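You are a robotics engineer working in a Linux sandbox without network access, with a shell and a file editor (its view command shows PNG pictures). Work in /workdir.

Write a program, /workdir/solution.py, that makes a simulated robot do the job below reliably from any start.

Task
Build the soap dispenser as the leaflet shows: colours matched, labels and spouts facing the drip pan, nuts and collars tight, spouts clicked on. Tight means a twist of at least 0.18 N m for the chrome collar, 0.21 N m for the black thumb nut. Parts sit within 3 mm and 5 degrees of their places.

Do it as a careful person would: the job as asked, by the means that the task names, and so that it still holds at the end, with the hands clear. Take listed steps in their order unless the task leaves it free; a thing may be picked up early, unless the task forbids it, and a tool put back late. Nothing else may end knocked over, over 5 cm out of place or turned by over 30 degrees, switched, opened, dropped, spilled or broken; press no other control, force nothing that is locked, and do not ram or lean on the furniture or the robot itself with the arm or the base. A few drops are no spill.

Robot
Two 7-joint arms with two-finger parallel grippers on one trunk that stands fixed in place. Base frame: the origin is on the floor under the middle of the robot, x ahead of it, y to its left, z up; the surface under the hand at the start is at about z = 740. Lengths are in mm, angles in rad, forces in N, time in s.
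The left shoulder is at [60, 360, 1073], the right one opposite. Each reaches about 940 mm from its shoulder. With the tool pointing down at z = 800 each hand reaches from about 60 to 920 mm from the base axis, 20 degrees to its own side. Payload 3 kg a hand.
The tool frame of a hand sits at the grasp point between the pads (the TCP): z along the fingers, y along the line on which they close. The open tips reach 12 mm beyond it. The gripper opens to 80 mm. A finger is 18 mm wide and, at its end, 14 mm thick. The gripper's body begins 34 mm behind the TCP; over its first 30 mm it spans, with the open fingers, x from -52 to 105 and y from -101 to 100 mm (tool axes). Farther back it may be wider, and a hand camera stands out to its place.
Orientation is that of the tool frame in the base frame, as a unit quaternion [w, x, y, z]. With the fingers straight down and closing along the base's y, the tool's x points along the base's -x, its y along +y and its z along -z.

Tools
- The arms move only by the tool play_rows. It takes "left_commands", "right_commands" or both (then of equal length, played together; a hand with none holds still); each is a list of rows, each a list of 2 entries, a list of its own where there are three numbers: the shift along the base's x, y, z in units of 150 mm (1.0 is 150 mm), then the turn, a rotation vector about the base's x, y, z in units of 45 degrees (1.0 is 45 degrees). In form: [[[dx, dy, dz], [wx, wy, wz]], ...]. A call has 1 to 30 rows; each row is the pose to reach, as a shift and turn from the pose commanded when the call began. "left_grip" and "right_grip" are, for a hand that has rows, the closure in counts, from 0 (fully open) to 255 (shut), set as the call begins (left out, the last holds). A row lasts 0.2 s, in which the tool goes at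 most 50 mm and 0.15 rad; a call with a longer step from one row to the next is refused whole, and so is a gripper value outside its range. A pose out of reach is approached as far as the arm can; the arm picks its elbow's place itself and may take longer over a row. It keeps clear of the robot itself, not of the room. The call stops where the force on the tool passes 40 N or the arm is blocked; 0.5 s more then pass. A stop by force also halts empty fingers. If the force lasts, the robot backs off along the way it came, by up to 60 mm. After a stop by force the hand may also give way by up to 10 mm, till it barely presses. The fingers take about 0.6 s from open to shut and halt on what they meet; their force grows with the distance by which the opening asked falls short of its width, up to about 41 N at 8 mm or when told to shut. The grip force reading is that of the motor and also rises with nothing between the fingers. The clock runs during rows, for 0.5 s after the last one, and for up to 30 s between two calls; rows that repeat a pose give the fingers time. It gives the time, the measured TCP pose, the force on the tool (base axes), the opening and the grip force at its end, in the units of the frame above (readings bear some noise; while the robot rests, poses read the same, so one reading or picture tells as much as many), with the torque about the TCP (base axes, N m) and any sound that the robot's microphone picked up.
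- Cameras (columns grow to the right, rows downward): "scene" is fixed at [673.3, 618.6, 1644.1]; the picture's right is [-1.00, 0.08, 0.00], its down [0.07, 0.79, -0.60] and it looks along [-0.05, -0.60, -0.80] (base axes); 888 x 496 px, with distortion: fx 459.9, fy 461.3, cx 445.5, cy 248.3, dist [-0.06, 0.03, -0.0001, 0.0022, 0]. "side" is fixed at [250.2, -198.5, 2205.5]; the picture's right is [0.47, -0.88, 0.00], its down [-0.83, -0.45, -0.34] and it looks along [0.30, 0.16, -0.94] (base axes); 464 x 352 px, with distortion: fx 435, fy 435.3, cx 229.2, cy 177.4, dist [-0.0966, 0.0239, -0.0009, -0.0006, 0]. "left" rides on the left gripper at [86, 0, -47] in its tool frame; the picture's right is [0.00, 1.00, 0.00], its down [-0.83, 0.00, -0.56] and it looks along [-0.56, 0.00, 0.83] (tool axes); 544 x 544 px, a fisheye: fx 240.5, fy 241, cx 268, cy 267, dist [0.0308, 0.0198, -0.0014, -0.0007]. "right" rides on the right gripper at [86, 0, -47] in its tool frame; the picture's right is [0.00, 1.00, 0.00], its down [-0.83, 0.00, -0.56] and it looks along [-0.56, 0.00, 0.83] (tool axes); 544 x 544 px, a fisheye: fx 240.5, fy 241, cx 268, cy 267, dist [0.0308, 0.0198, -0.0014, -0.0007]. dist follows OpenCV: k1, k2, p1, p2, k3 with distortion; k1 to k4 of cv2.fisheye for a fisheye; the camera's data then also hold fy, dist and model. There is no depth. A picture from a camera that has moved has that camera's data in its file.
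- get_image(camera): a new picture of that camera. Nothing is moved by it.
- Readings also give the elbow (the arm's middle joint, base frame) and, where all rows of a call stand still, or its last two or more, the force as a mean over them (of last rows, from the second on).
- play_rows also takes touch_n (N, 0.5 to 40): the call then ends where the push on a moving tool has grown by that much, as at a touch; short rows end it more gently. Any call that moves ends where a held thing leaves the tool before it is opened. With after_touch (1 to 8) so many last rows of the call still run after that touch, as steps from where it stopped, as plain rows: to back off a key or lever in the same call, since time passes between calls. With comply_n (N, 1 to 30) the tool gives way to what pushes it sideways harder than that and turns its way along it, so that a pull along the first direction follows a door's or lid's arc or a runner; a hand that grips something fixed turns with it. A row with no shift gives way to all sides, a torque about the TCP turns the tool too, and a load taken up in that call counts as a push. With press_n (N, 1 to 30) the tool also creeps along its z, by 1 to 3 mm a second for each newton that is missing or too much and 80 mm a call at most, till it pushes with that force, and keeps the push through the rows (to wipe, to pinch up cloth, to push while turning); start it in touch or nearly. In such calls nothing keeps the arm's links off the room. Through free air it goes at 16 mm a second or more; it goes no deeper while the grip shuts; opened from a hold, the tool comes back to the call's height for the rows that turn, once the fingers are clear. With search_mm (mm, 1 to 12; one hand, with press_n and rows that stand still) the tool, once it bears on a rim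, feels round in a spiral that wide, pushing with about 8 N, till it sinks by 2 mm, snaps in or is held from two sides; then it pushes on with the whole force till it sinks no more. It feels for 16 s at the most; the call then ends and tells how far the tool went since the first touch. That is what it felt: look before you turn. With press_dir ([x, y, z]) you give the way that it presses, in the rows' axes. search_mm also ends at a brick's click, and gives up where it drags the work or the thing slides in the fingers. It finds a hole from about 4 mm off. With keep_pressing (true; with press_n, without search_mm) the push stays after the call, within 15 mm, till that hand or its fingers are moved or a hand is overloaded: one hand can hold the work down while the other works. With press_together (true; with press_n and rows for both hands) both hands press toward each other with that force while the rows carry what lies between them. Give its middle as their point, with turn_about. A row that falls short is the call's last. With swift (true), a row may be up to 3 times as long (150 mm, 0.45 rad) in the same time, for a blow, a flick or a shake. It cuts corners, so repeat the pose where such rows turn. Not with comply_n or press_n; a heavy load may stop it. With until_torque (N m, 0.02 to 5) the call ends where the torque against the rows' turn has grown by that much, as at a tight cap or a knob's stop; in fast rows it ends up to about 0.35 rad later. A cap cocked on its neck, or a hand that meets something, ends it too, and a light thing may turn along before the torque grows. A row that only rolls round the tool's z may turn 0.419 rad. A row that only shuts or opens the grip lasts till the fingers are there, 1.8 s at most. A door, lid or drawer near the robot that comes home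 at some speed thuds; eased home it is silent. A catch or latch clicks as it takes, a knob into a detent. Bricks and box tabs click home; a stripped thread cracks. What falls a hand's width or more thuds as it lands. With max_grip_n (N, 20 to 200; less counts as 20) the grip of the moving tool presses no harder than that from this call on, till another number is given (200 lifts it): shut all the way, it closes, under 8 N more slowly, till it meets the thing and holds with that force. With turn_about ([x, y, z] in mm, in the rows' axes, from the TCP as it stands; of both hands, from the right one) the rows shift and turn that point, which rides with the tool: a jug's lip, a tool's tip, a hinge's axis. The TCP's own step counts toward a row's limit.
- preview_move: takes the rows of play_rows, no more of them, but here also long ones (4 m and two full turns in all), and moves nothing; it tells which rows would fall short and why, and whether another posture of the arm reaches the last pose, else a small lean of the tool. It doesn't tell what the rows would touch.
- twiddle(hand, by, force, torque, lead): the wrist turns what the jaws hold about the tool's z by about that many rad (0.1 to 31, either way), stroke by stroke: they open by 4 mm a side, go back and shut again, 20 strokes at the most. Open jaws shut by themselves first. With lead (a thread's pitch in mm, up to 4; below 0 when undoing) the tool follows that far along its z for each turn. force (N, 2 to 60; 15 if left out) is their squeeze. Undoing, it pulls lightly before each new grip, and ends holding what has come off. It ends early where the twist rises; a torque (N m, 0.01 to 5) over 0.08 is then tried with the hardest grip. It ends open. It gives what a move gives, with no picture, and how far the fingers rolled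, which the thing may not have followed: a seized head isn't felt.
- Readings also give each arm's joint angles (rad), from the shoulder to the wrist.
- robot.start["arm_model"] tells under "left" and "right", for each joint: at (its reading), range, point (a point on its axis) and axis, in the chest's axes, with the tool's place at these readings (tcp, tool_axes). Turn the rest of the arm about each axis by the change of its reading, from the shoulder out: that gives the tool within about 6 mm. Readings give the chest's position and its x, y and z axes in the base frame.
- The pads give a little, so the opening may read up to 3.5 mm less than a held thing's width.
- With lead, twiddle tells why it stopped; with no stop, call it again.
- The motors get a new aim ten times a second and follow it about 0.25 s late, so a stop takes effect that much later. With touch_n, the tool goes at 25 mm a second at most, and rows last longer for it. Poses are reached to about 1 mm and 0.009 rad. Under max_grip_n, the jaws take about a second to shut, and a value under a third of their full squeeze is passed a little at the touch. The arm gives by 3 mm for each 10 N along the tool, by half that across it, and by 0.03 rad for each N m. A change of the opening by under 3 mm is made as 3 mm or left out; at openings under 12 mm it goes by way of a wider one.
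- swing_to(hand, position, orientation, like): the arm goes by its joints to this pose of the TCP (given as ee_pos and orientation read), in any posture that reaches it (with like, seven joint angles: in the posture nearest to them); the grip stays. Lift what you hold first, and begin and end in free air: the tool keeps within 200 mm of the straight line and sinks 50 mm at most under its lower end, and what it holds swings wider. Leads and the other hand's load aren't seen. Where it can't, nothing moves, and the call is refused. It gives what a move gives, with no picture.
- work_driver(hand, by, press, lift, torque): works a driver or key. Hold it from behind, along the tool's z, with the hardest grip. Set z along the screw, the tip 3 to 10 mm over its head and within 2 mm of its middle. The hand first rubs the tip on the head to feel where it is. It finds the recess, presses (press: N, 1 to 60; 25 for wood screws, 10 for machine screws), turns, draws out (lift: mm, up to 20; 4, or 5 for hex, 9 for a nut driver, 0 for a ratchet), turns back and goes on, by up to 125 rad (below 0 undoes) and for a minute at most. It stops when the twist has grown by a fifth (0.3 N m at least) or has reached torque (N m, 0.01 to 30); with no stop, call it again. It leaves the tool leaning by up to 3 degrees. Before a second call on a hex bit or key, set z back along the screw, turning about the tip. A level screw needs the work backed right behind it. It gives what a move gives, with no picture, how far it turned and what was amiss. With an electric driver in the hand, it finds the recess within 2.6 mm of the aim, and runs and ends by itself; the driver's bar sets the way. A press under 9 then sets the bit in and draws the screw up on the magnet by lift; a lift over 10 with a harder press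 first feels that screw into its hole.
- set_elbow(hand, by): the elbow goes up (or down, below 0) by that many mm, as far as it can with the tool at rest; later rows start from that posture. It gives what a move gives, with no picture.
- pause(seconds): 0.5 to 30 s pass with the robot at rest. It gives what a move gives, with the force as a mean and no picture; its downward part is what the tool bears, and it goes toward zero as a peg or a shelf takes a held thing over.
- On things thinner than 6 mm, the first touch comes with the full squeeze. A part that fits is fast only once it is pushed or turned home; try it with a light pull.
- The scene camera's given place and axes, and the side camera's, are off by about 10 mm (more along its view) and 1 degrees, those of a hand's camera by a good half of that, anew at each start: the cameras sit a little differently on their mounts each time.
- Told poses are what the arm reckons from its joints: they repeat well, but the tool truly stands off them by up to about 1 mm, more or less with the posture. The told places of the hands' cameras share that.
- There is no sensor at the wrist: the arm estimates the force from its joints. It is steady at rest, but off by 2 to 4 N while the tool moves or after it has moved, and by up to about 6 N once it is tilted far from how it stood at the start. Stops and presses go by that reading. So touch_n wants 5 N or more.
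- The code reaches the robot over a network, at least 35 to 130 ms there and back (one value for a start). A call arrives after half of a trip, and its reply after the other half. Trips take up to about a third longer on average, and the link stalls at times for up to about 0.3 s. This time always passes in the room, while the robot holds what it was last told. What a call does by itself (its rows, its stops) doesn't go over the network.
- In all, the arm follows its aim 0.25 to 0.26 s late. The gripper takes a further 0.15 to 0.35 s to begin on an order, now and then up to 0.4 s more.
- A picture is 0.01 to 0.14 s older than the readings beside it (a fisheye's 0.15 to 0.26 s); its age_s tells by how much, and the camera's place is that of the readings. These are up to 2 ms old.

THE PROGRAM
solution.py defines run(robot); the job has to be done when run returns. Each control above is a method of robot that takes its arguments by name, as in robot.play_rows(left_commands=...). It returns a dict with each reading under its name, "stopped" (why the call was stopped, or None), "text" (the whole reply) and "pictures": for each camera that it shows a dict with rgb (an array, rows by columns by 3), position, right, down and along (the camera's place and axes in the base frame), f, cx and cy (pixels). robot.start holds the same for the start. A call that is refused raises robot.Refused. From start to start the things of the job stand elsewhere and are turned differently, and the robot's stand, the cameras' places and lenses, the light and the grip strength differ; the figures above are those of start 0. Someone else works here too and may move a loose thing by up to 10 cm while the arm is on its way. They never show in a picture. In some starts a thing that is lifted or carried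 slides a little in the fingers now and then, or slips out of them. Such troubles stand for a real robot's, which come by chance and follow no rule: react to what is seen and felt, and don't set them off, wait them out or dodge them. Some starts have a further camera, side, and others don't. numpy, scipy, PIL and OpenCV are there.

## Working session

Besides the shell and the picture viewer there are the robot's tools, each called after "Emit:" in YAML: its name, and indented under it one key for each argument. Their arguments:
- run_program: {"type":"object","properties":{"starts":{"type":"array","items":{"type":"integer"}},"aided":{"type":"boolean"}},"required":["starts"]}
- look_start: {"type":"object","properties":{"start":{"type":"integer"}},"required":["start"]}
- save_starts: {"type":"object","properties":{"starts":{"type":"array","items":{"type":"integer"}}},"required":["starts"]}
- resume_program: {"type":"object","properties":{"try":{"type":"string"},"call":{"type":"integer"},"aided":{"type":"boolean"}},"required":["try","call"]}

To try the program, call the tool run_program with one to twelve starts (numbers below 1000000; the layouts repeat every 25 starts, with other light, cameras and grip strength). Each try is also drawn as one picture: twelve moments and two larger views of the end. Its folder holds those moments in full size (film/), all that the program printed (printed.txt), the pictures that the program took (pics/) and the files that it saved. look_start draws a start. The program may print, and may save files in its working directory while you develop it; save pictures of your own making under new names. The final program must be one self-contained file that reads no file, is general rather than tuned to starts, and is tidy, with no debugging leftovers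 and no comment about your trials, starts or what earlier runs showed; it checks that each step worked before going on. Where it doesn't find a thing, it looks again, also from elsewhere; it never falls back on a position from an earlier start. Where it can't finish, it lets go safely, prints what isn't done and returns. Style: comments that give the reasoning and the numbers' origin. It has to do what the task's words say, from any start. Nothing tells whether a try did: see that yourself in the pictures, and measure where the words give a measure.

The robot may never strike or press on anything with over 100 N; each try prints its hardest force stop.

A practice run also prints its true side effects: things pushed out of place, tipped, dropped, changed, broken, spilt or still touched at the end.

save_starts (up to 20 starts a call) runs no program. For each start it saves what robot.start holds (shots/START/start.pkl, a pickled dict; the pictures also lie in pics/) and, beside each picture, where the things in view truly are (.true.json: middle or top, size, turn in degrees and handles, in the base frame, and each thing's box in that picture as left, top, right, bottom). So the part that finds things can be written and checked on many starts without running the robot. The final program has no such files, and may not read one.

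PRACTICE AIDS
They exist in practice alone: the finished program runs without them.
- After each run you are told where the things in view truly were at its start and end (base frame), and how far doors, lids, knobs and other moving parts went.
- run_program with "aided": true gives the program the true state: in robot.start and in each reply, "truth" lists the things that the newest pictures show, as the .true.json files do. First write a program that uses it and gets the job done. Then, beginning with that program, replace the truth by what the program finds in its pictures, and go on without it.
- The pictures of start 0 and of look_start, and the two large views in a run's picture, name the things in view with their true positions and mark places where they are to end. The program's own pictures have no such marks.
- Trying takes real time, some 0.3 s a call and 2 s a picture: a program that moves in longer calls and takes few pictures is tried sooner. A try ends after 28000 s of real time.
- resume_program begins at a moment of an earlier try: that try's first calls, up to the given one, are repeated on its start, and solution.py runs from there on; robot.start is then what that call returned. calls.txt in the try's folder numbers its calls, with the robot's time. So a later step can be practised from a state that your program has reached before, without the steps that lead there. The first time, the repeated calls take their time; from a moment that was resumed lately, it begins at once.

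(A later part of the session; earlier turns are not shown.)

```bash
cd /workdir && cat src/60_job.py
```

```text
# --------------------------------------------------------------------------------------------
# The job.
# --------------------------------------------------------------------------------------------

TOUCH = 6.0                  # N: over the 4 N by which the force reading errs in a move

# How far over its place a part can first catch on a rim, in mm.
ENTRY = {"pan": 5, "grid": 10.5, "tile": 10, "flask": 21, "bar": 21, "nut": 5, "pump": 26, "collar": 9, "spout": 11}


class Job(Scout):
    def steps(self):
        """Give each part its place. Returns the parts in the leaflet's order."""
        w = self.world
        by_side = lambda parts: sorted(parts, key=lambda part: 0 if part.T is None else -part.T[1, 3])
        steps = [(w.pan, w.base, (-70, 0, 0)), (w.grid, w.pan, (0, 0, 3.8)),
                 *((tile, w.base, (-35, tile.y, 0)) for tile in w.tiles),
                 *((flask, w.base, (0, flask.y, 0)) for flask in w.flasks), (w.bar, w.base, (0, 0, 90.5)),
                 *((nut, w.base, (0, y, 95.5)) for nut, y in zip(by_side(w.nuts), (POSTS, -POSTS))),
                 *((part, flask, (0, 0, z)) for parts, z in ((by_side(w.pumps), 111), (by_side(w.collars), 99), (w.spouts, 131))
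                   for part, flask in zip(parts, w.flasks))]
        for part, host, offset in steps:
            part.host, part.on_host = host, shift(offset)
        return [part for part, _, _ in steps]

    def build(self):
        world = self.world
        self.begin()
        self.find(world.base)
        world.base.placed = True
        order = self.steps()
        # The step that is due is always the first one not done, so what gets knocked out is put back.
        for _ in range(len(order) + 6):
            to_come = [part for part in order if not part.done]
            if to_come:
                self.bring(to_come[0], to_come)
            else:
                points = np.concatenate([place(part.T, part.shape.edges[::len(part.shape.edges) // 4, :3]) for part in order])
                self.confirm(order, self.look_round(points, 4, (HIGH + 45, HIGH + 90)))
                if all(part.done for part in order):
                    return

    # ---- Which move comes next

    def can_take(self, part):
        return np.isfinite(self.planner.take(part, self.world.relief(part))[1]).any()

    def make_room(self, to_come):
        """Set aside now what the hand could no longer get at when its turn comes."""
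        known = [part for part in to_come if part.T is not None]
        for k, part in enumerate(known):
            now = [other.T for other in known[:k]]
            for other in known[:k]:
                other.T = other.seat
            shut_in = k > 0 and part.T is not None and not self.can_take(part)
            for other, T in zip(known, now):
                other.T = T
            if shut_in and self.can_take(part):
                self.bring(part, away=part.middle)

    def next_move(self, part, aside, away):
        """A move for the part; if there is none, the loose part that is in the way is set aside first."""
        move = self.planner.plan(part, part.seat, aside, away)
        if move:
            return move
        loose = [other for other in self.world.known(part, self.world.leaflet) if not other.placed]
        for other in sorted(loose, key=lambda other: other.solids.distance(part.middle[None])[0])[:5]:
            T, other.T = other.T, None
            frees = self.planner.plan(part, part.seat, aside, away)
            other.T = T
            if frees and self.planner.plan(other, other.seat, True, [part.middle]):
                self.bring(other, away=part.middle)
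                return None
        raise Trouble("no hand can get at it")

    def bring(self, part, to_come=(), away=None):
        """Put a part in its place and make it fast, in as many moves as that takes. Given a point
        to keep away from, only set it aside."""
        aside, troubles = away is not None, 0
        for _ in range(18):
            try:
                self.find(part)
                if not part.upright and not part.inspected:
                    self.inspect(part)
                if part.faces is not None and not aside:
                    self.look_for_label(part)
                part.placed = part.placed or part.sits
                part.tight = part.tight and part.placed
                if part.done:
                    return
                if part.placed:
                    self.tighten(part)
                    continue
                if part.kind.name in ("flask", "pump"):          # these are what gets in the hand's way
                    self.make_room(to_come)
                # What leans is set on its foot first, and so is a flask whose label is still hidden.
                by_the_mat = aside or part.faces is not None or (part.kind.stands and not part.upright)
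                move = self.next_move(part, by_the_mat, [away] if aside else [])
                if move and self.approach(part, move):
                    self.pick(part, move)
                    if move.final:
                        self.fit_in(part, move)
                    else:
                        self.set_down(move.arm, move.to)
                        if aside:
                            return
            except (Trouble, self.robot.Refused) as trouble:
                print(f"{part.name}: {trouble}")
                self.let_go()
                troubles += 1
                if troubles == 6:
                    break
        raise Trouble(f"the {part.name} could not be put in its place")

    # ---- Taking

    def lower(self, arm, T, enough, gap=None):
        """Go straight down towards a pose until a touch. Returns how far over it the hand ends. The
        force reading can err by as much as a touch, so one that comes too early is tried again."""
        for _ in range(5):
            before = arm.pose[2, 3]
            stopped = arm.play(between(arm.pose, T, 5), gap, touch_n=TOUCH)
            short = arm.pose[2, 3] - T[2, 3]
            if arm.part and not arm.holding:
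                raise Trouble("it slipped out of the fingers")
            if not stopped and short > 1.5:                      # it bears on something: ease off
                arm.play([raised(arm.pose, short - 0.5)])
            if not stopped or short <= enough or before - arm.pose[2, 3] < 0.8:
                break
        return short

    def approach(self, part, move):
        """Go over the part and look again. Returns whether the planned move still holds."""
        view = self.look(move.arm, raised(move.start @ move.grasp, HOVER), move.opening)
        evidence, T = self.world.refine(part, part.T, [view], FLAT, CLOSE_UP)
        if evidence < part.kind.seen:
            if part.inspected:             # it was seen a moment ago; from here the fingers may hide it
                return True
            self.review(part.middle)
            part.inspected = part.T is not None and part.upright
            return False
        moved = np.linalg.norm(place(T, part.kind.skin) - place(part.T, part.kind.skin), axis=1).max()
        if part.kind.fold == 0 and part.upright:                 # a round part keeps the turn it was given
            T = shift(T[:3, 3] - part.T[:3, 3]) @ part.T
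        move.start, part.T = T @ inverse(part.T) @ move.start, T
        return moved < 3.5

    def pick(self, part, move):
        arm, tool = move.arm, move.start @ move.grasp
        arm.width, rise = move.width, self.planner.rise(part, part.T, self.world.relief(part)) + 10
        arm.line(raised(tool, HOVER - 8))
        blocked = self.lower(arm, tool, 1.5) > 2.5
        if not blocked:
            arm.grip(0)
        if blocked or not arm.holding:
            gap = arm.gap
            arm.grip(move.opening)
            arm.line(raised(arm.pose, HOVER), DESCENT)
            part.misses.append(tool)
            part.inspected = False
            self.review(part.middle)
            raise Trouble("the hand met something on its way down" if blocked else f"the jaws shut to {gap} mm, not {move.width}")
        # The pads centre the part and square it up; along them it stays as it was seen.
        x, _, z, _, tip, _ = unscrew(inverse(arm.pose) @ tool)
        arm.part, arm.hold, arm.origin = part, screw(np.array([x, 0, z, 0, tip, 0])) @ inverse(move.grasp), move.start
        part.last, part.T, part.placed, part.inspected = part.T, None, False, False
        arm.line(raised(arm.pose, rise), DESCENT)
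        if not arm.holding:
            raise Trouble("it slipped out of the fingers")

    # ---- Putting

    def check_hold(self, arm, view):
        """A part may have slid down or tipped between the pads."""
        part, T = arm.part, arm.pose @ arm.hold
        closing = arm.pose[:3, 1]
        axes = np.transpose([unit(np.cross(closing, Z)), closing, unit(np.cross(np.cross(closing, Z), closing))])
        evidence, seen = self.world.refine(part, T, [view], (0.7, 0.3, 4, 0.3, 5, 0.5), CLOSE_UP, axes)
        moved = np.linalg.norm(place(seen, part.kind.skin) - place(T, part.kind.skin), axis=1).max()
        if moved > 1.5 and evidence > max(self.world.evidence(part, T, [view]) + 0.1, part.kind.seen):
            arm.hold = inverse(arm.pose) @ seen

    def check_host(self, part, view, held=None):
        """Whether the place for a part is still where it was. One picture doesn't tell the base's
        place better than the survey did; but a flask or the pan has play, and is fitted anew."""
        world, before = self.world, part.T
        part.T = before if held is None else held               # what is held hides what is behind it
        if part.host is world.base:
            evidence = world.evidence(world.base, world.base.T, [view])
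        else:
            evidence, T = world.refine(part.host, part.host.T, [view], (1, 1, 0.1, 0.1, 0.1, 1))
            world.move(part.host, T if evidence > part.host.kind.seen else part.host.T)
        part.T = before
        return evidence > 0.15

    def release(self, arm):
        """Open and rise straight. The part is taken to be where the hand held it."""
        part, T = arm.part, arm.pose @ arm.hold
        arm.grip(min(max(arm.width + 12, 13), 80))
        arm.part, part.T, part.misses = None, T, []
        arm.line(arm.drawn_in(raised(arm.pose, HOVER)), DESCENT, rest=2)

    def set_down(self, arm, T):
        part = arm.part
        rise = self.planner.rise(part, T, self.world.relief()) + 20
        self.check_hold(arm, self.look(arm, raised(T @ inverse(arm.hold), rise)))
        tool = T @ inverse(arm.hold)
        arm.line(raised(tool, rise - 3))
        if T[2, 2] > 0.99 and not part.kind.stands:              # back into its holder
            self.insert(arm, tool, ENTRY[part.kind.name])
        else:
            self.lower(arm, raised(tool, -7), 10)
        short = arm.pose[2, 3] - tool[2, 3]
        self.release(arm)
        if abs(short) > 4 or not part.upright:
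            # Let go of on its edge or on something else, it falls onto its nearest side.
            rest = part.kind.nearest_rest(part.T)
            part.T = about(part.middle, swing((part.T @ inverse(rest))[:3, 2], Z)) @ part.T
        part.T = raised(part.T, place(T, part.kind.skin)[:, 2].min() - place(part.T, part.kind.skin)[:, 2].min())

    def insert(self, arm, tool, entry):
        """Lower a part into its place. Where it catches on the rim, tap round the spot. It is in
        once it is well under the rim: it may have slid down a few mm in the fingers."""
        self.lower(arm, raised(tool, entry + 3), 1)
        enough = 7 + min(entry / 2, 5)
        taps = [(0, 0)] + [(radius, 60 * k + 30 * ring) for ring, radius in enumerate((1.1, 2.2)) for k in range(6)]
        for radius, towards in taps:
            aim = shift(radius * leaning(90, towards)) @ tool
            if radius:
                arm.play([raised(arm.pose, 3), raised(aim, arm.pose[2, 3] + 3 - aim[2, 3])])
            if self.lower(arm, raised(aim, -7), 9) < enough:
                return True
        return False

    def snap(self, arm, tool):
        """Push a spout home. It takes about 12 N, by which the arm gives some 7 mm."""
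        self.lower(arm, raised(tool, ENTRY["spout"] + 3), 1)
        for depth in (8, 12):
            arm.play(between(arm.pose, raised(tool, -depth), 3) + [raised(tool, -depth), raised(tool, -depth / 2), tool], touch_n=24)
            if "snap" in self.readings["heard"]:
                return True
            if arm.pose[2, 3] > tool[2, 3] + 6:
                break
        return False

    def fit_in(self, part, move):
        arm, spin = move.arm, inverse(part.seat) @ move.to
        rise = self.planner.rise(part, part.seat, self.world.relief()) + 18
        for attempt in range(3):
            if attempt:
                self.measure_hosts(part)
                if apart(part.seat @ spin, move.to)[0] > 8:
                    raise Trouble("the base has moved")
            view = self.look(arm, raised(part.seat @ spin @ inverse(arm.hold), rise))
            self.check_hold(arm, view)
            if self.check_host(part, view, arm.pose @ arm.hold) or attempt:
                tool = part.seat @ spin @ inverse(arm.hold)
                arm.line(raised(tool, rise - 4))
                if self.snap(arm, tool) if part in self.world.spouts else self.insert(arm, tool, ENTRY[part.kind.name]):
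                    self.release(arm)
                    return self.verify(part, self.look(arm))
                arm.line(raised(tool, rise), DESCENT)
        raise Trouble("it does not go in")

    def verify(self, part, view):
        """See that a part sits in its place: from over it and, where that leaves a doubt, from all round."""
        evidence, part.T = self.world.refine(part, part.seat, [view], SNUG)
        if evidence < 1.3 * part.kind.seen:
            self.inspect(part)
            if part.faces is not None:
                self.look_for_label(part)
            if not part.sits:
                raise Trouble("it does not sit in its place")
        part.placed = True

    def let_go(self):
        """After trouble: put back what is still held, and note what is not."""
        for arm in self.arms:
            part = arm.part
            if part and arm.holding:
                try:
                    self.set_down(arm, arm.origin)
                except (Trouble, self.robot.Refused) as trouble:
                    print(f"{part.name}: {trouble}")
            if arm.part:
                self.release(arm)
                part.lose()

    # ---- Screwing

    def tighten(self, part):
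        """Turn a nut or a collar, stroke by stroke, until it holds against the fingers."""
        thread = THREADS[part.kind.name]
        aim = tool_at(place(part.seat, (0, 0, thread.height - thread.sink)))
        arm = max(self.arms, key=lambda arm: arm.posture(aim)[0])
        first = arm.side * np.degrees(arm.last_joint.mean()) + 125
        tool = aim @ turn(Z, arm.twist(aim) - first)
        view = self.look(arm, arm.drawn_in(raised(tool, HOVER - 15)), thread.width + 12)
        evidence, part.T = self.world.refine(part, part.T, [view], SNUG)
        if self.lower(arm, tool, 1.5) > 2.5:
            arm.line(arm.drawn_in(raised(tool, HOVER - 15)), DESCENT)
            part.lose()
            raise Trouble("the hand cannot get down to it")
        roll = lambda a, b, step, **options: arm.play([tool @ turn(Z, d) for d in np.linspace(a, b, int(abs(b - a) / step) + 2)], **options)
        at = lambda: first - arm.twist(arm.pose)
        turned, held = 0.0, 0
        while turned < 360 * (thread.sink / thread.pitch + 2.5) and held < 2:
            if at() > 200:
                roll(at(), 0, 23)
            start = at()
            arm.grip(0)
            if not held:
                roll(start, 235, 20, until_torque=0.35)
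            roll(at(), at() + 12, 3, until_torque=0.6)
            turned += at() - start
            torque, joint = arm.read("ft_torque")[2], arm.read("joint angles")[6]
            arm.grip(thread.width + 10)
            twist = 0.25 * (torque - arm.read("ft_torque")[2]) + 0.75 * arm.side * (joint - arm.read("joint angles")[6]) / 0.03
            held = held + 1 if twist > 0.8 * thread.twist else 0
            log('TWIST %.0f %.2f' % (turned, twist))
        arm.line(arm.drawn_in(raised(arm.pose, HOVER - 15)), DESCENT, rest=2)
        part.tight = held == 2
        self.verify(part, self.look(arm))
        if not part.tight:
            raise Trouble("it does not get tight")


def run(robot):
    cv2.setNumThreads(1)
    job = Job(robot)
    try:
        job.build()
    except (Trouble, robot.Refused) as trouble:
        print(f"Stopped: {trouble}.")
        job.let_go()
    for arm in job.arms:
        job.park(arm)
    undone = [part.name for part in job.world.parts if not part.done and part is not job.world.leaflet]
    print("Not done: " + ", ".join(undone) + "." if undone else "The dispenser is built.")
```

```bash
cd /workdir && cat src/50_plan.py src/55_scout.py
```

```text
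# --------------------------------------------------------------------------------------------
# Planning: which hand takes a part how, and where it is set down on the way if need be.
# --------------------------------------------------------------------------------------------

HOVER = 65.0                 # over a grasp by this much, the hand's camera has the part in its middle
DESCENT = 20.0               # mm a row: in the 0.25 s that a stop takes, the arm's give then adds under 50 N


def raised(T, by):
    return shift(0, 0, by) @ T


def grip(point, below, width, headings, most, spare=(16, 10), cost=0.0, rest=0, fine=90, aside=(0,), rolls=(0,)):
    """A family of grips on a part that rests in the given way.

    The pads meet at the point (in the part's frame) and reach no more than `below` under it. They
    close along y turned by a heading, and the tool leans about that line by up to `most`. The
    jaws open by `spare` more than the width. Only leans up to `fine` may fit the part into place.
    To get a part out of a corner, the pads may also stand aside (mm) or close askew (rolls).
    """
    return types.SimpleNamespace(**locals())


ALONG_X, ALONG_Y = (90, 270), (0, 180)
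ACROSS_ARM = (0, 20, 40, 140, 160, 180, 200, 220, 320, 340)
CORNER = dict(cost=2, fine=-1, aside=(0, -6, 6), rolls=(0, -12, 12))
GRIPS = {
    # The pan's wall is pinched: beside the tile slots there is no room for a finger outside it.
    "pan": [grip((-22, y, 9.5), 4.5, 2.5, ALONG_X, 42, (14,), abs(y) / 25) for y in (0, -35, 35)]
           + [grip((0, y, 9), 6, 47, ALONG_X, 42, cost=2, fine=-1) for y in (0, -35, 35)]
           + [grip((0, -93.5, 9.5), 4.5, 2.5, ALONG_Y, 42, (14,), 3, fine=-1)],
    # By its tab, with the finger tips over the rim of the pan that it goes into; or across its width.
    "grid": [grip((0, 0, 16), 4, 4, ALONG_X, 42, (12,))]
            + [grip((0, y, 5), below, 39, ALONG_X, 42, (12, 8), 2 + abs(y) / 30 + (below < 3), fine=-1)
               for y in (0, -25, 25, -50, 50, -75, 75) for below in (4, 1.5)],
    # The tips stay over the lip of the pocket behind the tile's slot.
    "tile": [grip((0, y, 25.5), 3.5, 3.5, ALONG_X, 49, (12,), abs(y) / 10) for y in (0, -10, 10)]
            + [grip((0, 0, 25), 5, 44, ALONG_Y, 42, (12, 8), 3), grip((0, 0, 23), 1.5, 44, ALONG_Y, 49, (12,), 3, 1)],
    "flask": [grip((0, 0, 102), 9, 24, range(0, 360, 15), 63, (20, 12), 0.5, fine=42),
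              grip((0, 0, 79), 8, 48, range(0, 360, 90), 49),
              *(grip((0, 0, z), 9, 48, range(0, 360, 90), 126, cost=1, fine=56) for z in (64, 35))],
    # Where it lies at the start, only fingers through two of its holes can lean far enough to reach it.
    "bar": [grip((0, y, 3), 2.7, 42, ALONG_X, 21, (14, 10), abs(y) / 18) for y in (0, -36, 36)]
           + [grip((0, -36, 2.5), below, 46, ALONG_Y, 28, (12,), 3, fine=-1) for below in (2.1, 5.5)],
    "nut": [grip((0, 0, 9), 6, 27, (0,), 49, fine=21), grip((0, 0, 9), 7, 27, ALONG_X, 42, rest=1, fine=-1),
            grip((0, 0, 9), 4.5, 27, (0,), 42, rest=2, fine=-1)],
    "pump": [grip((0, 0, 20), 7.5, 8, (0,), 42, (16,)), grip((0, 0, 24), 7, 8, ALONG_X, 49, (16,), 2, 1)],
    "collar": [grip((0, 0, 11), 6, 34, (0,), 49, fine=21)],
    # One that lies on its side is taken from the tip of its arm to its back, to turn it about that
    # arm, or by its ends, to bring it to where there is room for that.
    "spout": [grip((0, 0, 14), 7, 23.5, ACROSS_ARM, 42, fine=28)]
             + [grip((-22.9, 0, 15), 6.3, 69.3, ALONG_X, 49, (10.7,), rest=rest, fine=-1) for rest in (1, 2, 3)]
             + [grip((0, 0, 11.5), below, 23, ALONG_Y, 21, cost=cost, rest=rest, fine=-1)
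                for rest in (1, 2, 3) for below, cost in ((8, 0), (2, 1))]
             + [grip((0, 0, 18), 5, 23.5, ACROSS_ARM, 56, (9,), **CORNER),
                grip((-22.9, 0, 16), 5, 69.3, ALONG_X, 56, (10.7,), **CORNER),
                *(grip((x, 0, 17), 4, 7.6, ALONG_Y, 56, (9,), **CORNER) for x in (-30, -48))]}


class Grasps:
    """All ways to hold a kind of part: tool poses in the part's frame, and what goes with each."""

    def __init__(self, kind):
        rows, skin = [], kind.shape.solids.skin(2 if kind.radius < 45 else 3)
        for g in GRIPS[kind.name]:
            rest, shut = kind.rests[g.rest], hand_solids(g.width + 4)
            near = skin[np.linalg.norm(skin - g.point, axis=1) < 120]
            for towards, lean, aside in itertools.product(g.headings, range(-g.most, g.most + 1, 7), g.aside):
                R = turn(Y, lean) @ DOWN
                side = 1 if lean >= 0 else -1
                # From the finger's lowest corner the point lies up and, unless the finger stands
                # on that corner, inward.
                inward = -9 * side * np.cos(np.radians(2 * lean))
                to_point = place(R, (-9 * side, 0, 12.25)) + g.below * Z + (inward + aside) * X
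                if abs(lean) > 90:
                    to_point = 3 * R[:3, 2]
                at_point = inverse(rest) @ shift(place(rest, g.point)) @ turn(Z, towards)
                local = place(inverse(at_point @ shift(-to_point) @ R), near)
                if shut.only(slice(0, 4)).distance(local).min() > 0.2 and shut.only(slice(4, 8)).distance(local).min() > 2.5:
                    rows += [(at_point @ turn(X, roll) @ shift(-to_point) @ R, g.width, g.width + spare,
                              g.cost + (spare != g.spare[0]) + abs(aside) / 4 + abs(roll) / 5, abs(lean) <= g.fine)
                             for spare in g.spare for roll in g.rolls]
        self.T, self.width, self.opening, self.cost, self.fine = map(np.array, zip(*rows))
        n = kind.fold or 24
        self.spins = np.array([turn(Z, 360 * k / n) for k in range(n)])


class Planner:
    STAGE = 6.0              # a setting down costs as much as leaning the tool by 60 degrees more

    def __init__(self, world, arms):
        self.world, self.arms, self.grasps = world, arms, {}
        hand = hand_solids(0)
        parts = [hand.only([k]).skin(spacing) for k, spacing in enumerate((4.6, 7, 4.6, 7, 11.5, 11.5, 23, 11.5))]
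        self.points = np.concatenate(parts)
        self.fingers = sum(len(p) for p in parts[:4])
        # As the jaws open, a finger's inner face marks where it was and its outer face where it gets to.
        y = self.points[:, 1]
        self.side = np.concatenate([np.full(len(p), s) for p, s in zip(parts, (1, 1, -1, -1, 0, 0, 0, 0))])
        self.outer = np.clip(np.abs(y) / 14.5, 0, 1)
        self.ball = np.array([leaning(a, b) for a in range(0, 91, 18) for b in range(0, 360, 360 // (1 + a // 5))])

    def hand_points(self, arm, tools, width, opening):
        """Points on the hand, the wrist and the forearm's end for each tool pose; the fingers' come first."""
        local = np.repeat(self.points[None], len(tools), 0)
        width, opening = np.reshape(width, (-1, 1)), np.reshape(opening, (-1, 1))
        local[..., 1] += self.side * (width + self.outer * (opening - width)) / 2
        wrist = arm.posture(tools)[2][:, None]
        forearm = wrist + 120 * unit(arm.shoulder - wrist)
        return np.concatenate([local @ tools[:, :3, :3].transpose(0, 2, 1) + tools[:, None, :3, 3],
                               wrist + 72 * self.ball, forearm + 62 * self.ball], 1)

    def cost(self, arm, tools, width, opening, rise, relief):
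        """How awkward it is to bring the hand straight down to each tool pose; infinite if it can't be done."""
        cost = np.full(len(tools), np.inf)
        k = np.flatnonzero(arm.reaches(tools) & arm.reaches(raised(tools, rise)) & (tools[:, 2, 2] < -0.45))
        for k in np.array_split(k, len(k) // 200 + 1):
            points = self.hand_points(arm, tools[k], *(np.broadcast_to(w, len(tools))[k] for w in (width, opening)))
            fingers, body = points[:, :self.fingers], points[:, self.fingers:]
            clear = [(p[..., 2] - relief.at(p, margin)).min(1, initial=1e3) > over
                     for p, margin, over in ((fingers, 2, 0.1), (body, 4, 3), (fingers, 6, 0.1), (body, 12, 8))]
            length, degrees, _ = arm.posture(tools[k])
            awkward = (np.degrees(np.arccos(np.clip(-tools[k, 2, 2], -1, 1))) / 10 + 1.5 * ~clear[2] + 1.0 * ~clear[3]
                       + np.maximum(1 - length / 15, 0) + np.maximum(1.5 - degrees / 20, 0) + np.abs(arm.twist(tools[k])) / 300)
            cost[k] = np.where(clear[0] & clear[1], awkward, np.inf)
        return cost

    def ways(self, grasps, poses, rise, relief, wanted=True, letting_go=False):
        """For a part at any of the poses (pose, grasp, 4, 4): the least cost by arm and grasp, and
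        the pose that has it."""
        poses = np.broadcast_to(poses, (len(poses), len(grasps.T), 4, 4))
        opening = np.minimum(grasps.opening, grasps.width + 12) if letting_go else grasps.opening
        cost = np.full((len(self.arms), *poses.shape[:2]), np.inf)
        for a, arm in enumerate(self.arms):
            g = np.flatnonzero(np.broadcast_to(wanted, (len(self.arms), len(grasps.T)))[a])
            if len(g):
                tools = (poses[:, g] @ grasps.T[g]).reshape(-1, 4, 4)
                widths = (np.tile(w[g], len(poses)) for w in (grasps.width, opening))
                cost[a][:, g] = self.cost(arm, tools, *widths, rise, relief).reshape(len(poses), -1)
        return cost.min(1) + grasps.cost, poses[cost.argmin(1), np.arange(len(grasps.T))]

    @staticmethod
    def rise(part, T, relief):
        """How far a part has to come up from this pose to be free of what is round it."""
        skin = place(T, part.kind.skin)
        return max((relief.at(skin, 4) - skin[:, 2]).max(), 5)

    def spots(self, part, rest, relief, away):
        """Free places on the mat for a part that rests so, where both hands get at it best, each
        with a cost for being cramped. They keep off the points in `away`."""
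        mat = self.world.mat.T
        room = Relief(Solids(), cv2.distanceTransform((np.abs(relief.z - mat[2, 3]) < 0.5).astype(np.uint8), cv2.DIST_L2, 3))
        centres = place(mat, np.stack(np.meshgrid(np.arange(-145, 60, 8.0), np.arange(-370, 371, 16.0), [0.0]), -1).reshape(-1, 3))
        for point in away:
            centres = centres[np.linalg.norm((centres - point)[:, :2], axis=1) > 150]
        farther_arm = np.max([np.linalg.norm((centres - arm.shoulder)[:, :2], axis=1) for arm in self.arms], axis=0)
        rest = shift(-place(rest, part.kind.middle) * [1, 1, 0]) @ rest
        outline = place(rest, part.kind.skin[::len(part.kind.skin) // 120 + 1])
        yaws = np.arange(0, 360 if rest[2, 2] ** 2 < 0.99 else 360 / part.kind.fold if part.kind.fold else 1, 30)
        found = []
        for yaw in yaws + heading(mat[:3, 0]):
            free = room.at(centres[:, None] + place(turn(Z, yaw), outline)).min(1)
            merit = np.where(free > 5, 3 * np.minimum(free, 30) - np.maximum(farther_arm, 740), -np.inf)
            for _ in range(3 if len(yaws) > 6 else 6):
                k = merit.argmax()
                if merit[k] > -np.inf:
                    found.append((shift(centres[k]) @ turn(Z, yaw) @ rest, max(1.5 - free[k] / 14, 0)))
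                merit[np.linalg.norm(centres - centres[k], axis=1) < 70] = -np.inf
        return found

    @staticmethod
    def tipped(kind, grasps, T, degrees):
        """The part at a pose, tipped about each grasp's closing line and standing on its edge."""
        R = np.zeros((len(grasps.T), 4, 4)) + np.eye(4)
        R[:, :3, :3] = Rotation.from_rotvec(grasps.T[:, :3, 1] * np.radians(degrees)).as_matrix()
        poses = T @ shift(kind.middle) @ R @ shift(-kind.middle)
        skin = kind.skin[::len(kind.skin) // 300 + 1]
        poses[:, 2, 3] = place(T, skin)[:, 2].min() - (poses[:, 2, :3] @ skin.T).min(1)
        return poses

    def take(self, part, relief):
        """The grasps of a part's kind, and their costs and the part's pose for taking it where it is."""
        if part.kind not in self.grasps:
            self.grasps[part.kind] = Grasps(part.kind)
        grasps, rise = self.grasps[part.kind], max(self.rise(part, part.T, relief) + 20, HOVER)
        return grasps, *self.ways(grasps, (part.T @ grasps.spins)[:, None], rise, relief)

    def plan(self, part, goal, aside=False, away=()):
        """The next move that brings a part towards its goal, or None. With `aside`, it is to be
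        set down on the mat in any case."""
        kind, relief = part.kind, self.world.relief(part)
        grasps, take, start = self.take(part, relief)
        for T in part.misses:
            take += 4 * (np.abs(start @ grasps.T - T)[..., :3, :3].max((-1, -2)) < 0.3)
        if not np.isfinite(take).any():
            return None
        fit_in, to = self.ways(grasps, (goal @ grasps.spins)[:, None], self.rise(part, goal, relief) + 20, relief, grasps.fine, True)
        set_down, down_at = np.full(take.shape, np.inf), to.copy()
        direct = np.inf if aside else fit_in
        # Costs are worked out backwards from the goal: by way of one place on the mat, and failing
        # that by way of two. A part let go of on its edge, tipped by up to 24 degrees, falls onto its foot.
        upright, plain = kind.rests[:kind.stands], grasps.cost < 2
        for rests, more in ((upright, False), (upright, plain), (kind.rests[1:] if part.T[2, 2] < 0.75 else upright, False)):
            if (take + direct).min() < self.STAGE + 2 or np.isfinite(take + set_down).any():
                break
            onward = np.minimum(fit_in, set_down)
            stages = [(crowded + self.STAGE + (self.ways(grasps, (T @ grasps.spins)[:, None], HOVER, relief, np.isfinite(onward))[0]
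                                               + onward).min(), T) for rest in rests for T, crowded in self.spots(part, rest, relief, away)]
            for value, T in sorted(stages, key=lambda stage: stage[0])[:30]:
                for tip in (0, -12, 12, -24, 24) if part.T[2, :3] @ T[2, :3] < 0.75 and kind.fold or part.T[2, 2] < 0.75 <= T[2, 2] else (0,):
                    if np.isfinite(value):
                        poses = np.array([self.tipped(kind, grasps, S, tip) for S in T @ grasps.spins])
                        cost, at = self.ways(grasps, poses, HOVER, relief, np.isfinite(take) | more, True)
                        cost += value + abs(tip) / 8
                        better = cost < set_down
                        set_down[better], down_at[better] = cost[better], at[better]
        total = take + np.minimum(direct, set_down)
        a, g = np.unravel_index(total.argmin(), total.shape)
        if not np.isfinite(total[a, g]):
            return None
        final = not aside and fit_in[a, g] <= set_down[a, g]
        return types.SimpleNamespace(arm=self.arms[a], start=start[a, g], grasp=grasps.T[g], width=grasps.width[g],
                                     opening=grasps.opening[g], to=(to if final else down_at)[a, g], final=final, cost=total[a, g])

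    def route(self, arm, B, load=None, lowest=0.0):
        """Rows to a tool pose: straight up, across at the lowest height that clears everything by
        15 mm, and straight down. The load is points in the tool's frame."""
        A, relief = arm.pose, self.world.relief()
        tops = [raised(T, max(lowest - T[2, 3], 0)) for T in (A, B)]
        for _ in range(6):
            tops = [arm.drawn_in(T) for T in tops]
            across = arm.sweep(*tops)
            fine = np.array([tops[0]] + [T for a, b in zip([tops[0]] + across, across) for T in between(a, b, 14, 4)])
            points = self.hand_points(arm, fine, arm.gap, 80)
            if load is not None:
                points = np.concatenate([points, load @ fine[:, :3, :3].transpose(0, 2, 1) + fine[:, None, :3, 3]], 1)
            lack = (relief.at(points, 12) + 15 - points[..., 2]).max(1)
            if lack.max() < 1:
                break
            level = (fine[:, 2, 3] + lack)[lack > 0].max()
            tops = [raised(T, max(level - T[2, 3], 0)) for T in tops]
        # A row is repeated at each corner, or the arm would cut it.
        up = between(A, tops[0]) + tops[:1] if apart(A, tops[0])[0] > 2 else []
        down = tops[1:] + between(tops[1], B, DESCENT) if apart(B, tops[1])[0] > 0.01 else []
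        return up + across + down


# --------------------------------------------------------------------------------------------
# Getting about, and looking for things.
# --------------------------------------------------------------------------------------------

HIGH = TABLE + 160           # an empty hand travels with its tips over a flask, wherever that is put
CLOSE_UP = (9, 7, 5, 4, 3, 2, 1.5)         # reaches for fit(), in pixels, when the camera is near


class Trouble(Exception):
    """A step did not go as it should. The message tells what was seen or felt."""


class Scout:
    """Moves the hands through free air, and keeps the world up to date with their cameras."""

    # For the left hand, from the mat's middle: x, y, height, yaw, lean and its heading. The right
    # hand does the same mirrored. Together they see each spot of the table from several sides.
    SURVEY = ((-75, 130, 212, 0, 0, 0), (-35, 70, 202, -10, 22, 0), (-65, 400, 222, 20, 0, 0),
              (-15, 330, 222, 70, 12, 90), (5, 330, 227, -90, 0, 0), (-75, 130, 187, -90, 25, -90),
              (-65, 220, 197, -140, 22, 90), (15, 190, 237, -180, 0, 0))

    def __init__(self, robot):
        self.robot, self.readings, self.world = robot, dict(robot.start), World()
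        self.arms = [Arm(robot, self.readings, name, robot.start["arm_model"][name]) for name in ("left", "right")]
        self.planner = Planner(self.world, self.arms)
        self.surveys = 0

    def travel(self, arm, T, gap=None, rest=0):
        if self.world.mat.T is None:
            rows = arm.sweep(arm.pose, T)
        elif arm.part:
            # A load is carried low, unless something whose place isn't known may be in its way.
            load = place(arm.hold, arm.part.kind.skin[::len(arm.part.kind.skin) // 200 + 1])
            hanging = -(load @ T[2, :3]).min()
            rows = self.planner.route(arm, T, load, HIGH - 30 + hanging if self.missing() else 0)
        else:
            rows = self.planner.route(arm, T, lowest=HIGH)
        stopped = arm.play(rows + [T] * rest, gap)
        if arm.part and not arm.holding:
            raise Trouble("it slipped out of the fingers")
        if apart(arm.pose, T)[0] > 5:
            raise Trouble(f"the {arm.name} hand did not get there ({stopped})")

    def park(self, arm):
        """Beside the robot, out of the other arm's way and clear of the table."""
        T = tool_at((470, arm.side * 430, 1020))
        if max(apart(arm.pose, T)) > 5:
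            self.travel(arm, T)

    def look(self, arm, T=None, gap=None):
        """A picture from where the hand is, or from a pose. A picture is up to 0.26 s old, so the
        hand rests for two rows first."""
        if T is not None:
            self.park(self.arms[arm is self.arms[0]])
            self.travel(arm, T, gap, rest=2)
        arm.view = View(self.robot.get_image(camera=arm.name)["pictures"][arm.name], arm.camera, arm.told, arm.gap)
        return arm.view

    def survey(self):
        """Pictures of the whole table; each time from somewhat other places."""
        views, (dx, dy, spin) = [], ((0, 0, 0), (-40, -60, 25), (25, 50, -25))[self.surveys % 3]
        self.surveys += 1
        for arm in self.arms:
            for x, y, z, yaw, lean, towards in self.SURVEY:
                T = tool_at(place(self.world.mat.T, (x + dx, arm.side * (y + dy), z)), arm.side * (yaw + spin), leaning(lean, arm.side * towards))
                T = arm.drawn_in(T, 12)
                if arm.reaches(T) and not arm.part:
                    views.append(self.look(arm, T, 80))
        return views

    def missing(self):
        return [part for part in self.world.parts
                if part.T is None and part not in (self.world.leaflet, *(arm.part for arm in self.arms))]

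    def search_table(self, views):
        x, y, _ = self.world.mat.T[:3, 3]
        self.world.search(self.missing(), views, (x - 203, y - 570), (x + 262, y + 570))
        self.find_labels(views)

    def find_labels(self, views):
        for flask in self.world.flasks:
            if flask.T is not None and flask.faces is not None:
                self.world.find_label(flask, views)

    def begin(self):
        """Find the mat, learn from it how the cameras sit, and find the kit."""
        world, views = self.world, []
        for arm in self.arms:
            self.park(arm)
        for x, y, z in ((470, 430, 1020), (560, 250, 1080), (560, 560, 1080)):
            views += [self.look(arm, tool_at((x, arm.side * y, z))) for arm in self.arms]
            if world.find_mat(views) > 0.25:
                break
            world.mat.T = None
        else:
            raise Trouble("the mat is not to be seen")
        views, mat, base, bar = self.survey(), world.mat, world.base, world.bar
        calibrate(views, [mat], lambda thing: Solids(), (30, 20, 12, 8, 5, 4), "teal")
        calibrate(views, [mat], lambda thing: Solids(), (5, 4, 3, 3, 2))
        # The kit comes with the base in the mat's middle and with the bar, the tiles and the pumps
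        # in their holders. That is tried first; what isn't seen there is searched for like the rest.
        base.T, bar.T = mat.T @ shift(35, 0, 12), mat.T @ shift(123, 0, 12)
        others = lambda thing: world.solids(thing)
        calibrate(views, [mat, base, bar], others, (5, 4, 4, 3, 3, 2.5, 2, 2))
        for arm in self.arms:
            centre_on_pads(arm.camera, views)
        calibrate(views, [mat, base, bar], others, (4, 3, 2.5, 2, 2), mounts=False)
        world.find_leaflet(views)
        holders = [(tile, mat.T @ shift(-120, y, 0)) for tile in world.tiles for y in (205, 275, 345)]
        holders += [(pump, mat.T @ shift(110, y, 94)) for pump, y in zip(world.pumps, (-230, -285, -340))]
        for part, T in [(base, base.T), (bar, bar.T)] + holders:
            if part.T is None or part in (base, bar):
                evidence, T = world.refine(part, T, world.best_views(part, T, views), FLAT)
                part.T = T if evidence > part.kind.seen else None
        self.search_table(views)

    def look_round(self, points, count, heights, normals=None, without=None):
        """Pictures of the points from different sides, with the TCP at any of the heights."""
        world, centre, choices = self.world, points.mean(0), []
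        others, relief = world.solids(without), world.relief()
        for arm in self.arms:
            tools = np.array([arm.drawn_in(tool_at((*centre[:2], z), yaw) @ shift(back, 0, 0), 10)
                              for yaw in range(0, 360, 30) for z in heights for back in (0, 45)])
            room = np.isfinite(self.planner.cost(arm, raised(tools, -15), 70, 90, 15, relief))
            for T in tools[room & (arm.part is None)]:
                view = arm.view.moved(T)
                sight = view.eye - points
                square_on = 1 if normals is None else np.maximum((unit(sight) * normals).sum(1) - 0.25, 0)
                worth = (view.sees(points) & ~others.hide(points, view.eye, 2)) * square_on / (sight ** 2).sum(1)
                choices.append([worth, unit(view.eye - centre), arm, T])
        chosen, need = [], np.ones(len(points))
        while choices and len(chosen) < count:
            # What has been seen matters less from then on, and a change of arms takes time.
            best = max(choices, key=lambda c: c[0] @ need * (1 if any(c[2] is d[2] for d in chosen) else 0.7))
            chosen.append(best)
            need[best[0] > 0] *= 0.5
            choices = [c for c in choices if angle_between(c[1], best[1]) > 28 and c[0].any()]
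        return [self.look(arm, T, 80) for _, _, arm, T in sorted(chosen, key=lambda c: (c[2] is not chosen[0][2], c[2].twist(c[3])))]

    def review(self, point):
        """Look at all that is within reach of a drop or of someone's 10 cm from a point. What is
        no longer where it was is searched for there, with all else that is missing."""
        world = self.world
        spots = np.array([(point[0] + x, point[1] + y, 0) for x in range(-120, 121, 40) for y in range(-120, 121, 40)], float)
        spots[:, 2] = world.relief().at(spots) + 8
        views = self.look_round(spots[spots[:, 2] > TABLE], 5, (HIGH, HIGH + 45))
        self.confirm([part for part in world.known() if np.linalg.norm((part.middle - point)[:2]) < 120 + part.kind.radius], views)
        world.search([part for part in self.missing() if part.last is not None], views, point[:2] - 200, point[:2] + 200)
        self.find_labels(views)

    def confirm(self, parts, views):
        """Fit parts anew. Those count as lost whose place is well in view and bears no sign of them."""
        world = self.world
        for part in parts:
            near = world.best_views(part, part.T, views)
            if near and part not in (world.base, world.leaflet):
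                evidence, T = world.refine(part, part.T, near, SNUG if part.placed else FLAT)
                if evidence > part.kind.seen:
                    part.T = T
                elif evidence < (0.4 if part.placed else 0.8) * part.kind.seen and world.witness(part, T, near)[1] > 30:
                    part.lose()

    def measure_hosts(self, part):
        """Measure from several sides where the base stands, and the part on it that this one goes on."""
        world, base = self.world, self.world.base
        points = place(base.T, base.shape.edges[::10, :3])
        views = self.look_round(np.vstack([points, place(part.seat, part.shape.edges[::10, :3])]), 4, (HIGH, HIGH + 45), without=base)
        evidence, T = world.refine(base, base.T, views, FLAT, CLOSE_UP)
        if evidence < base.kind.seen:
            # What stands on the base is left out of the search for it, and then moved with it.
            before = {other: other.T for other in world.known() if other.placed}
            for other in before:
                other.T = None
            world.search([base], self.survey(), points.mean(0)[:2] - 280, points.mean(0)[:2] + 280)
            T = base.T
            for other in before:
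                other.T = before[other]
            if T is None:
                raise Trouble("the base is nowhere to be seen")
        world.move(base, T)
        if part.host is not base:
            world.move(part.host, world.refine(part.host, part.host.T, views, SNUG)[1])

    def find(self, part):
        """Look for a lost part: first round the place where it was, then twice over the whole table."""
        if part.T is None and part.last is not None:
            self.review(place(part.last, part.kind.middle))
        for _ in range(2):
            if part.T is None:
                self.search_table(self.survey())
        if part.T is None:
            raise Trouble("it is nowhere to be seen")

    def inspect(self, part):
        """How a part leans or lies is only told well enough from close by."""
        middle = part.middle
        top = place(part.T, part.kind.skin)[:, 2].max()
        views = self.look_round(place(part.T, part.shape.edges[::len(part.shape.edges) // 20 + 1, :3]), 3,
                                top + np.array([45, 80, 120, 160]), without=part)
        part.lose()
        self.world.search([part], views, middle[:2] - 45 - part.kind.radius, middle[:2] + 45 + part.kind.radius)
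        if part.T is None:
            raise Trouble("it is not where it was")
        part.inspected = True
        self.find_labels(views)

    def look_for_label(self, flask):
        """Look at the faces that have not been seen well."""
        faces = [flask.T @ turn(Z, 90 * k) for k in np.flatnonzero(flask.faces[:, 1] < 0.15)] or [flask.T]
        points, normals = np.concatenate([place(T, LABEL[::4]) for T in faces]), np.repeat([-T[:3, 0] for T in faces], len(LABEL[::4]), 0)
        self.find_labels(self.look_round(points, min(len(faces), 2), (HIGH - 60, HIGH - 15, HIGH + 30), normals, flask))
```

```bash
cd /workdir && cat dev/70_dev.py dev/rec.py; ls runs | tail -20; ls runs/017_start1
```

```text
# ---- development only
import pickle, sys, time, traceback
LOG = open('log.txt', 'w', buffering=1)
class Recorder:
    def __init__(s, robot): s.r, s.start, s.Refused, s.calls, s.truth, s.t, s.npic = robot, robot.start, robot.Refused, [], [], 0, 0
    def __getattr__(s, name):
        def call(**k):
            try: r = getattr(s.r, name)(**k)
            except s.Refused as e: s.calls.append((name, k, str(e))); log('REFUSED', str(e)[:200]); raise
            q = dict(r); s.t = r.get('t', s.t)
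            if q.get('pictures'):
                q['pictures'] = {c: dict(p, rgb=cv2.imencode('.png', p['rgb'], [cv2.IMWRITE_PNG_COMPRESSION, 1])[1]) for c, p in q['pictures'].items()}; s.npic += 1
            if r.get('truth') and name == 'get_image': s.truth = r['truth']
            s.calls.append((name, k, q)); return r
        return call
REC = None
def log(*a): print('%d|%.0f' % (len(REC.calls), REC.t), *a, file=LOG)
def f1(v): return ','.join('%.1f' % x for x in np.ravel(v))
def short(p): return ((p.tone or '')[:1] if p.tone in POCKETS else '') + p.kind.name
def terr(p, T):
    m = place(T, p.kind.middle); c = [np.array(t['centre']) - m for t in REC.truth if p.kind.name in t['name'] and (p.tone not in POCKETS or p.tone in t['name'])]
    return 'tru ' + f1(min(c, key=np.linalg.norm)) if c else ''
def wrap_(cls, name, after=None, before=None):
    f = getattr(cls, name)
    def g(*a, **k):
        caller = sys._getframe(1).f_code.co_name; b = before(caller, *a, **k) if before else None
        r = f(*a, **k)
        if after: after(caller, b, r, *a, **k)
        return r
    setattr(cls, name, g)
def a_refine(caller, b, r, w, p, T, views, doubt, *a, **k):
    if caller not in ('refine_resting',):
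        log('  fit', caller, short(p), 'e%.2f' % r[0], 'd', f1(place(r[1], p.kind.middle) - place(T, p.kind.middle)), 'r', f1(np.degrees(rotation_vector(r[1] @ inverse(T)))), terr(p, r[1]), 'pic', REC.npic - 1)
        FITS.append((caller, w.parts.index(p), REC.npic - 1, T, r[1], r[0], [q.T for q in w.parts]))
FITS = []
wrap_(World, 'refine', a_refine)
def a_play(caller, b, r, arm, poses, gap=None, **k):
    d = arm.pose[:3, 3] - poses[-1][:3, 3]
    log('   ', arm.name[0], caller, len(poses), f1(arm.pose[:3, 3]), 'd', f1(d), 'a%.1f' % apart(arm.pose, poses[-1])[1], 'F', f1(arm.read('wrist_force')), 'Mz%.2f' % arm.read('ft_torque')[2], 'j%.3f' % arm.read('joint angles')[6], 'g%.1f/%.0f' % (arm.gap, arm.read('finger_force')), (r or '')[15:75], arm.readings['heard'].strip())
wrap_(Arm, 'play', a_play)
def a_plan(caller, b, m, P, p, goal, aside=False, away=()):
    lean = lambda T: angle_between(T[:3, 2], -Z)
    log('PLAN', short(p), f1(p.middle), 't%.0f' % angle_between(p.T[:3, 2], Z), 'aside' * bool(aside), 'None' if m is None else '%s lean %.0f>%.0f w%.0f/%.0f %s cost %.1f' % (m.arm.name, lean(m.start @ m.grasp), lean(m.to @ m.grasp), m.width, m.opening, 'final' if m.final else 'to ' + f1(m.to[:2, 3]), m.cost))
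wrap_(Planner, 'plan', a_plan)
def b_search(caller, w, parts, *a): return list(parts), time.process_time()
def a_search(caller, b, r, w, parts, views, *a):
    log('SEARCH', caller, '%.0fs' % (time.process_time() - b[1]), '; '.join(short(p) + (' None' if p.T is None else ' %s t%.0f e%.2f %s' % (f1(p.middle), angle_between(p.T[:3, 2], Z), w.evidence(p, p.T, w.best_views(p, p.T, views)), terr(p, p.T) if len(b[0]) < 5 else '')) for p in b[0]))
wrap_(World, 'search', a_search, b_search)
wrap_(World, 'find_mat', lambda c, b, r, w, v: log('MAT %.2f' % r, f1(w.mat.T[:2, 3]), heading(w.mat.T[:3, 0])))
wrap_(World, 'find_label', lambda c, b, r, w, f, v: log('LABEL', short(f), 'ok' if f.faces is None else f1(f.faces * 10)))
wrap_(World, 'witness', lambda c, b, r, w, p, *a: c != 'evidence' and log('  witness', short(p), f1(r)))
wrap_(World, 'evidence', lambda c, b, r, w, p, *a: c == 'check_host' and log('  base e%.2f' % r))
for n in ('measure_hosts', 'tighten', 'review', 'inspect', 'look_for_label', 'let_go', 'survey', 'make_room'):
    if hasattr(Job, n): wrap_(Job, n, None, lambda c, j, *a, n=n, **k: log(n.upper(), short(a[0]) if a and isinstance(a[0], Part) else ''))
_run, _print = run, print
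def run(robot):
    global REC, print
    REC = Recorder(robot); t0 = time.time()
    def print(*a, **k):
        if 'file' not in k: log('PRINT', *a); a = ('%d|%.0f' % (len(REC.calls), REC.t), *a)
        _print(*a, **k)
    try: _run(REC)
    except Exception: _print(traceback.format_exc()[-900:]); log(traceback.format_exc())
    finally:
        _print('t %.0f calls %d pics %d wall %.0f cpu %.0f' % (REC.t, len(REC.calls), REC.npic, time.time() - t0, time.process_time()))
        pickle.dump(dict(start=dict(robot.start), calls=REC.calls, fits=FITS), open('rec.pkl', 'wb'))
import os; os.chdir('/workdir')
exec(open('/workdir/dev/env.py').read().replace('[1-5]*','[1-6]*'))
class Replay:
    """gives the recorded replies in order"""
    class Refused(Exception): pass
    def __init__(s,name):
        s.d=pickle.load(open(glob.glob(f'runs/{name}/rec.pkl')[0],'rb')); s.start=s.d['start']; s.k=0
    def reply(s,k):
        r=s.d['calls'][k][2]
        if isinstance(r,dict) and r.get('pictures'): r=dict(r,pictures={c:dict(p,rgb=cv2.imdecode(p['rgb'],1)) for c,p in r['pictures'].items()})
        return r
    def __getattr__(s,name):
        def call(**k):
            while s.d['calls'][s.k][0]!=name: s.k+=1
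            s.k+=1; return s.reply(s.k-1)
        return call
class Run:
    """views of a recorded run, with the cameras calibrated afresh"""
    def __init__(s,name):
        s.r=r=Replay(name); s.job=j=Job(r); s.w=j.world; s.fits=r.d['fits']; s.pics=[]; rd=dict(r.start); s.cache={}
        for k,(n,kw,q) in enumerate(r.d['calls']):
            if n=='get_image': s.pics.append((k,kw['camera'],dict(rd)))
            elif isinstance(q,dict): rd.update(q)
        f=f'runs/{name}/cal.pkl'
        if os.path.exists(f) and not os.environ.get('RECAL'):
            cams,s.w.mat.T,s.base=pickle.load(open(f,'rb'))
            for a,c in zip(j.arms,cams): a.camera.__dict__.update(c)
        else:
            j.search_table=lambda v:None; j.travel=lambda *a,**k:None; cnt=itertools.count()
            j.look=lambda arm,T=None,gap=None:s.view(next(cnt)); j.begin(); s.base=s.w.base.T
            pickle.dump(([a.camera.__dict__ for a in j.arms],s.w.mat.T,s.base),open(f,'wb'))
    def view(s,n):
        if n not in s.cache:
            k,h,rd=s.pics[n]; s.job.readings.update(rd); arm=s.job.arms[h=='right']; s.cache[n]=arm.view=View(s.r.reply(k)['pictures'][h],arm.camera,arm.told,arm.gap)
        return s.cache[n]
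    def truth(s,n): return s.r.d['calls'][s.pics[n][0]][2].get('truth')
    def state(s,fit):
        for p,T in zip(s.w.parts,fit[6]): p.T=T
        return s.w.parts[fit[1]],s.view(fit[2])
014_start19
014_start20
014_start21
014_start22
014_start23
015_start24
016_start0
016_start1
016_start2
016_start3
016_start4
016_start5
017_start0
017_start1
017_start2
017_start3
017_start4
017_start5
017_start6
017_start7
cal.pkl
calls.txt
film
film.png
log.txt
pics
printed.txt
rec.pkl
solution.py
```

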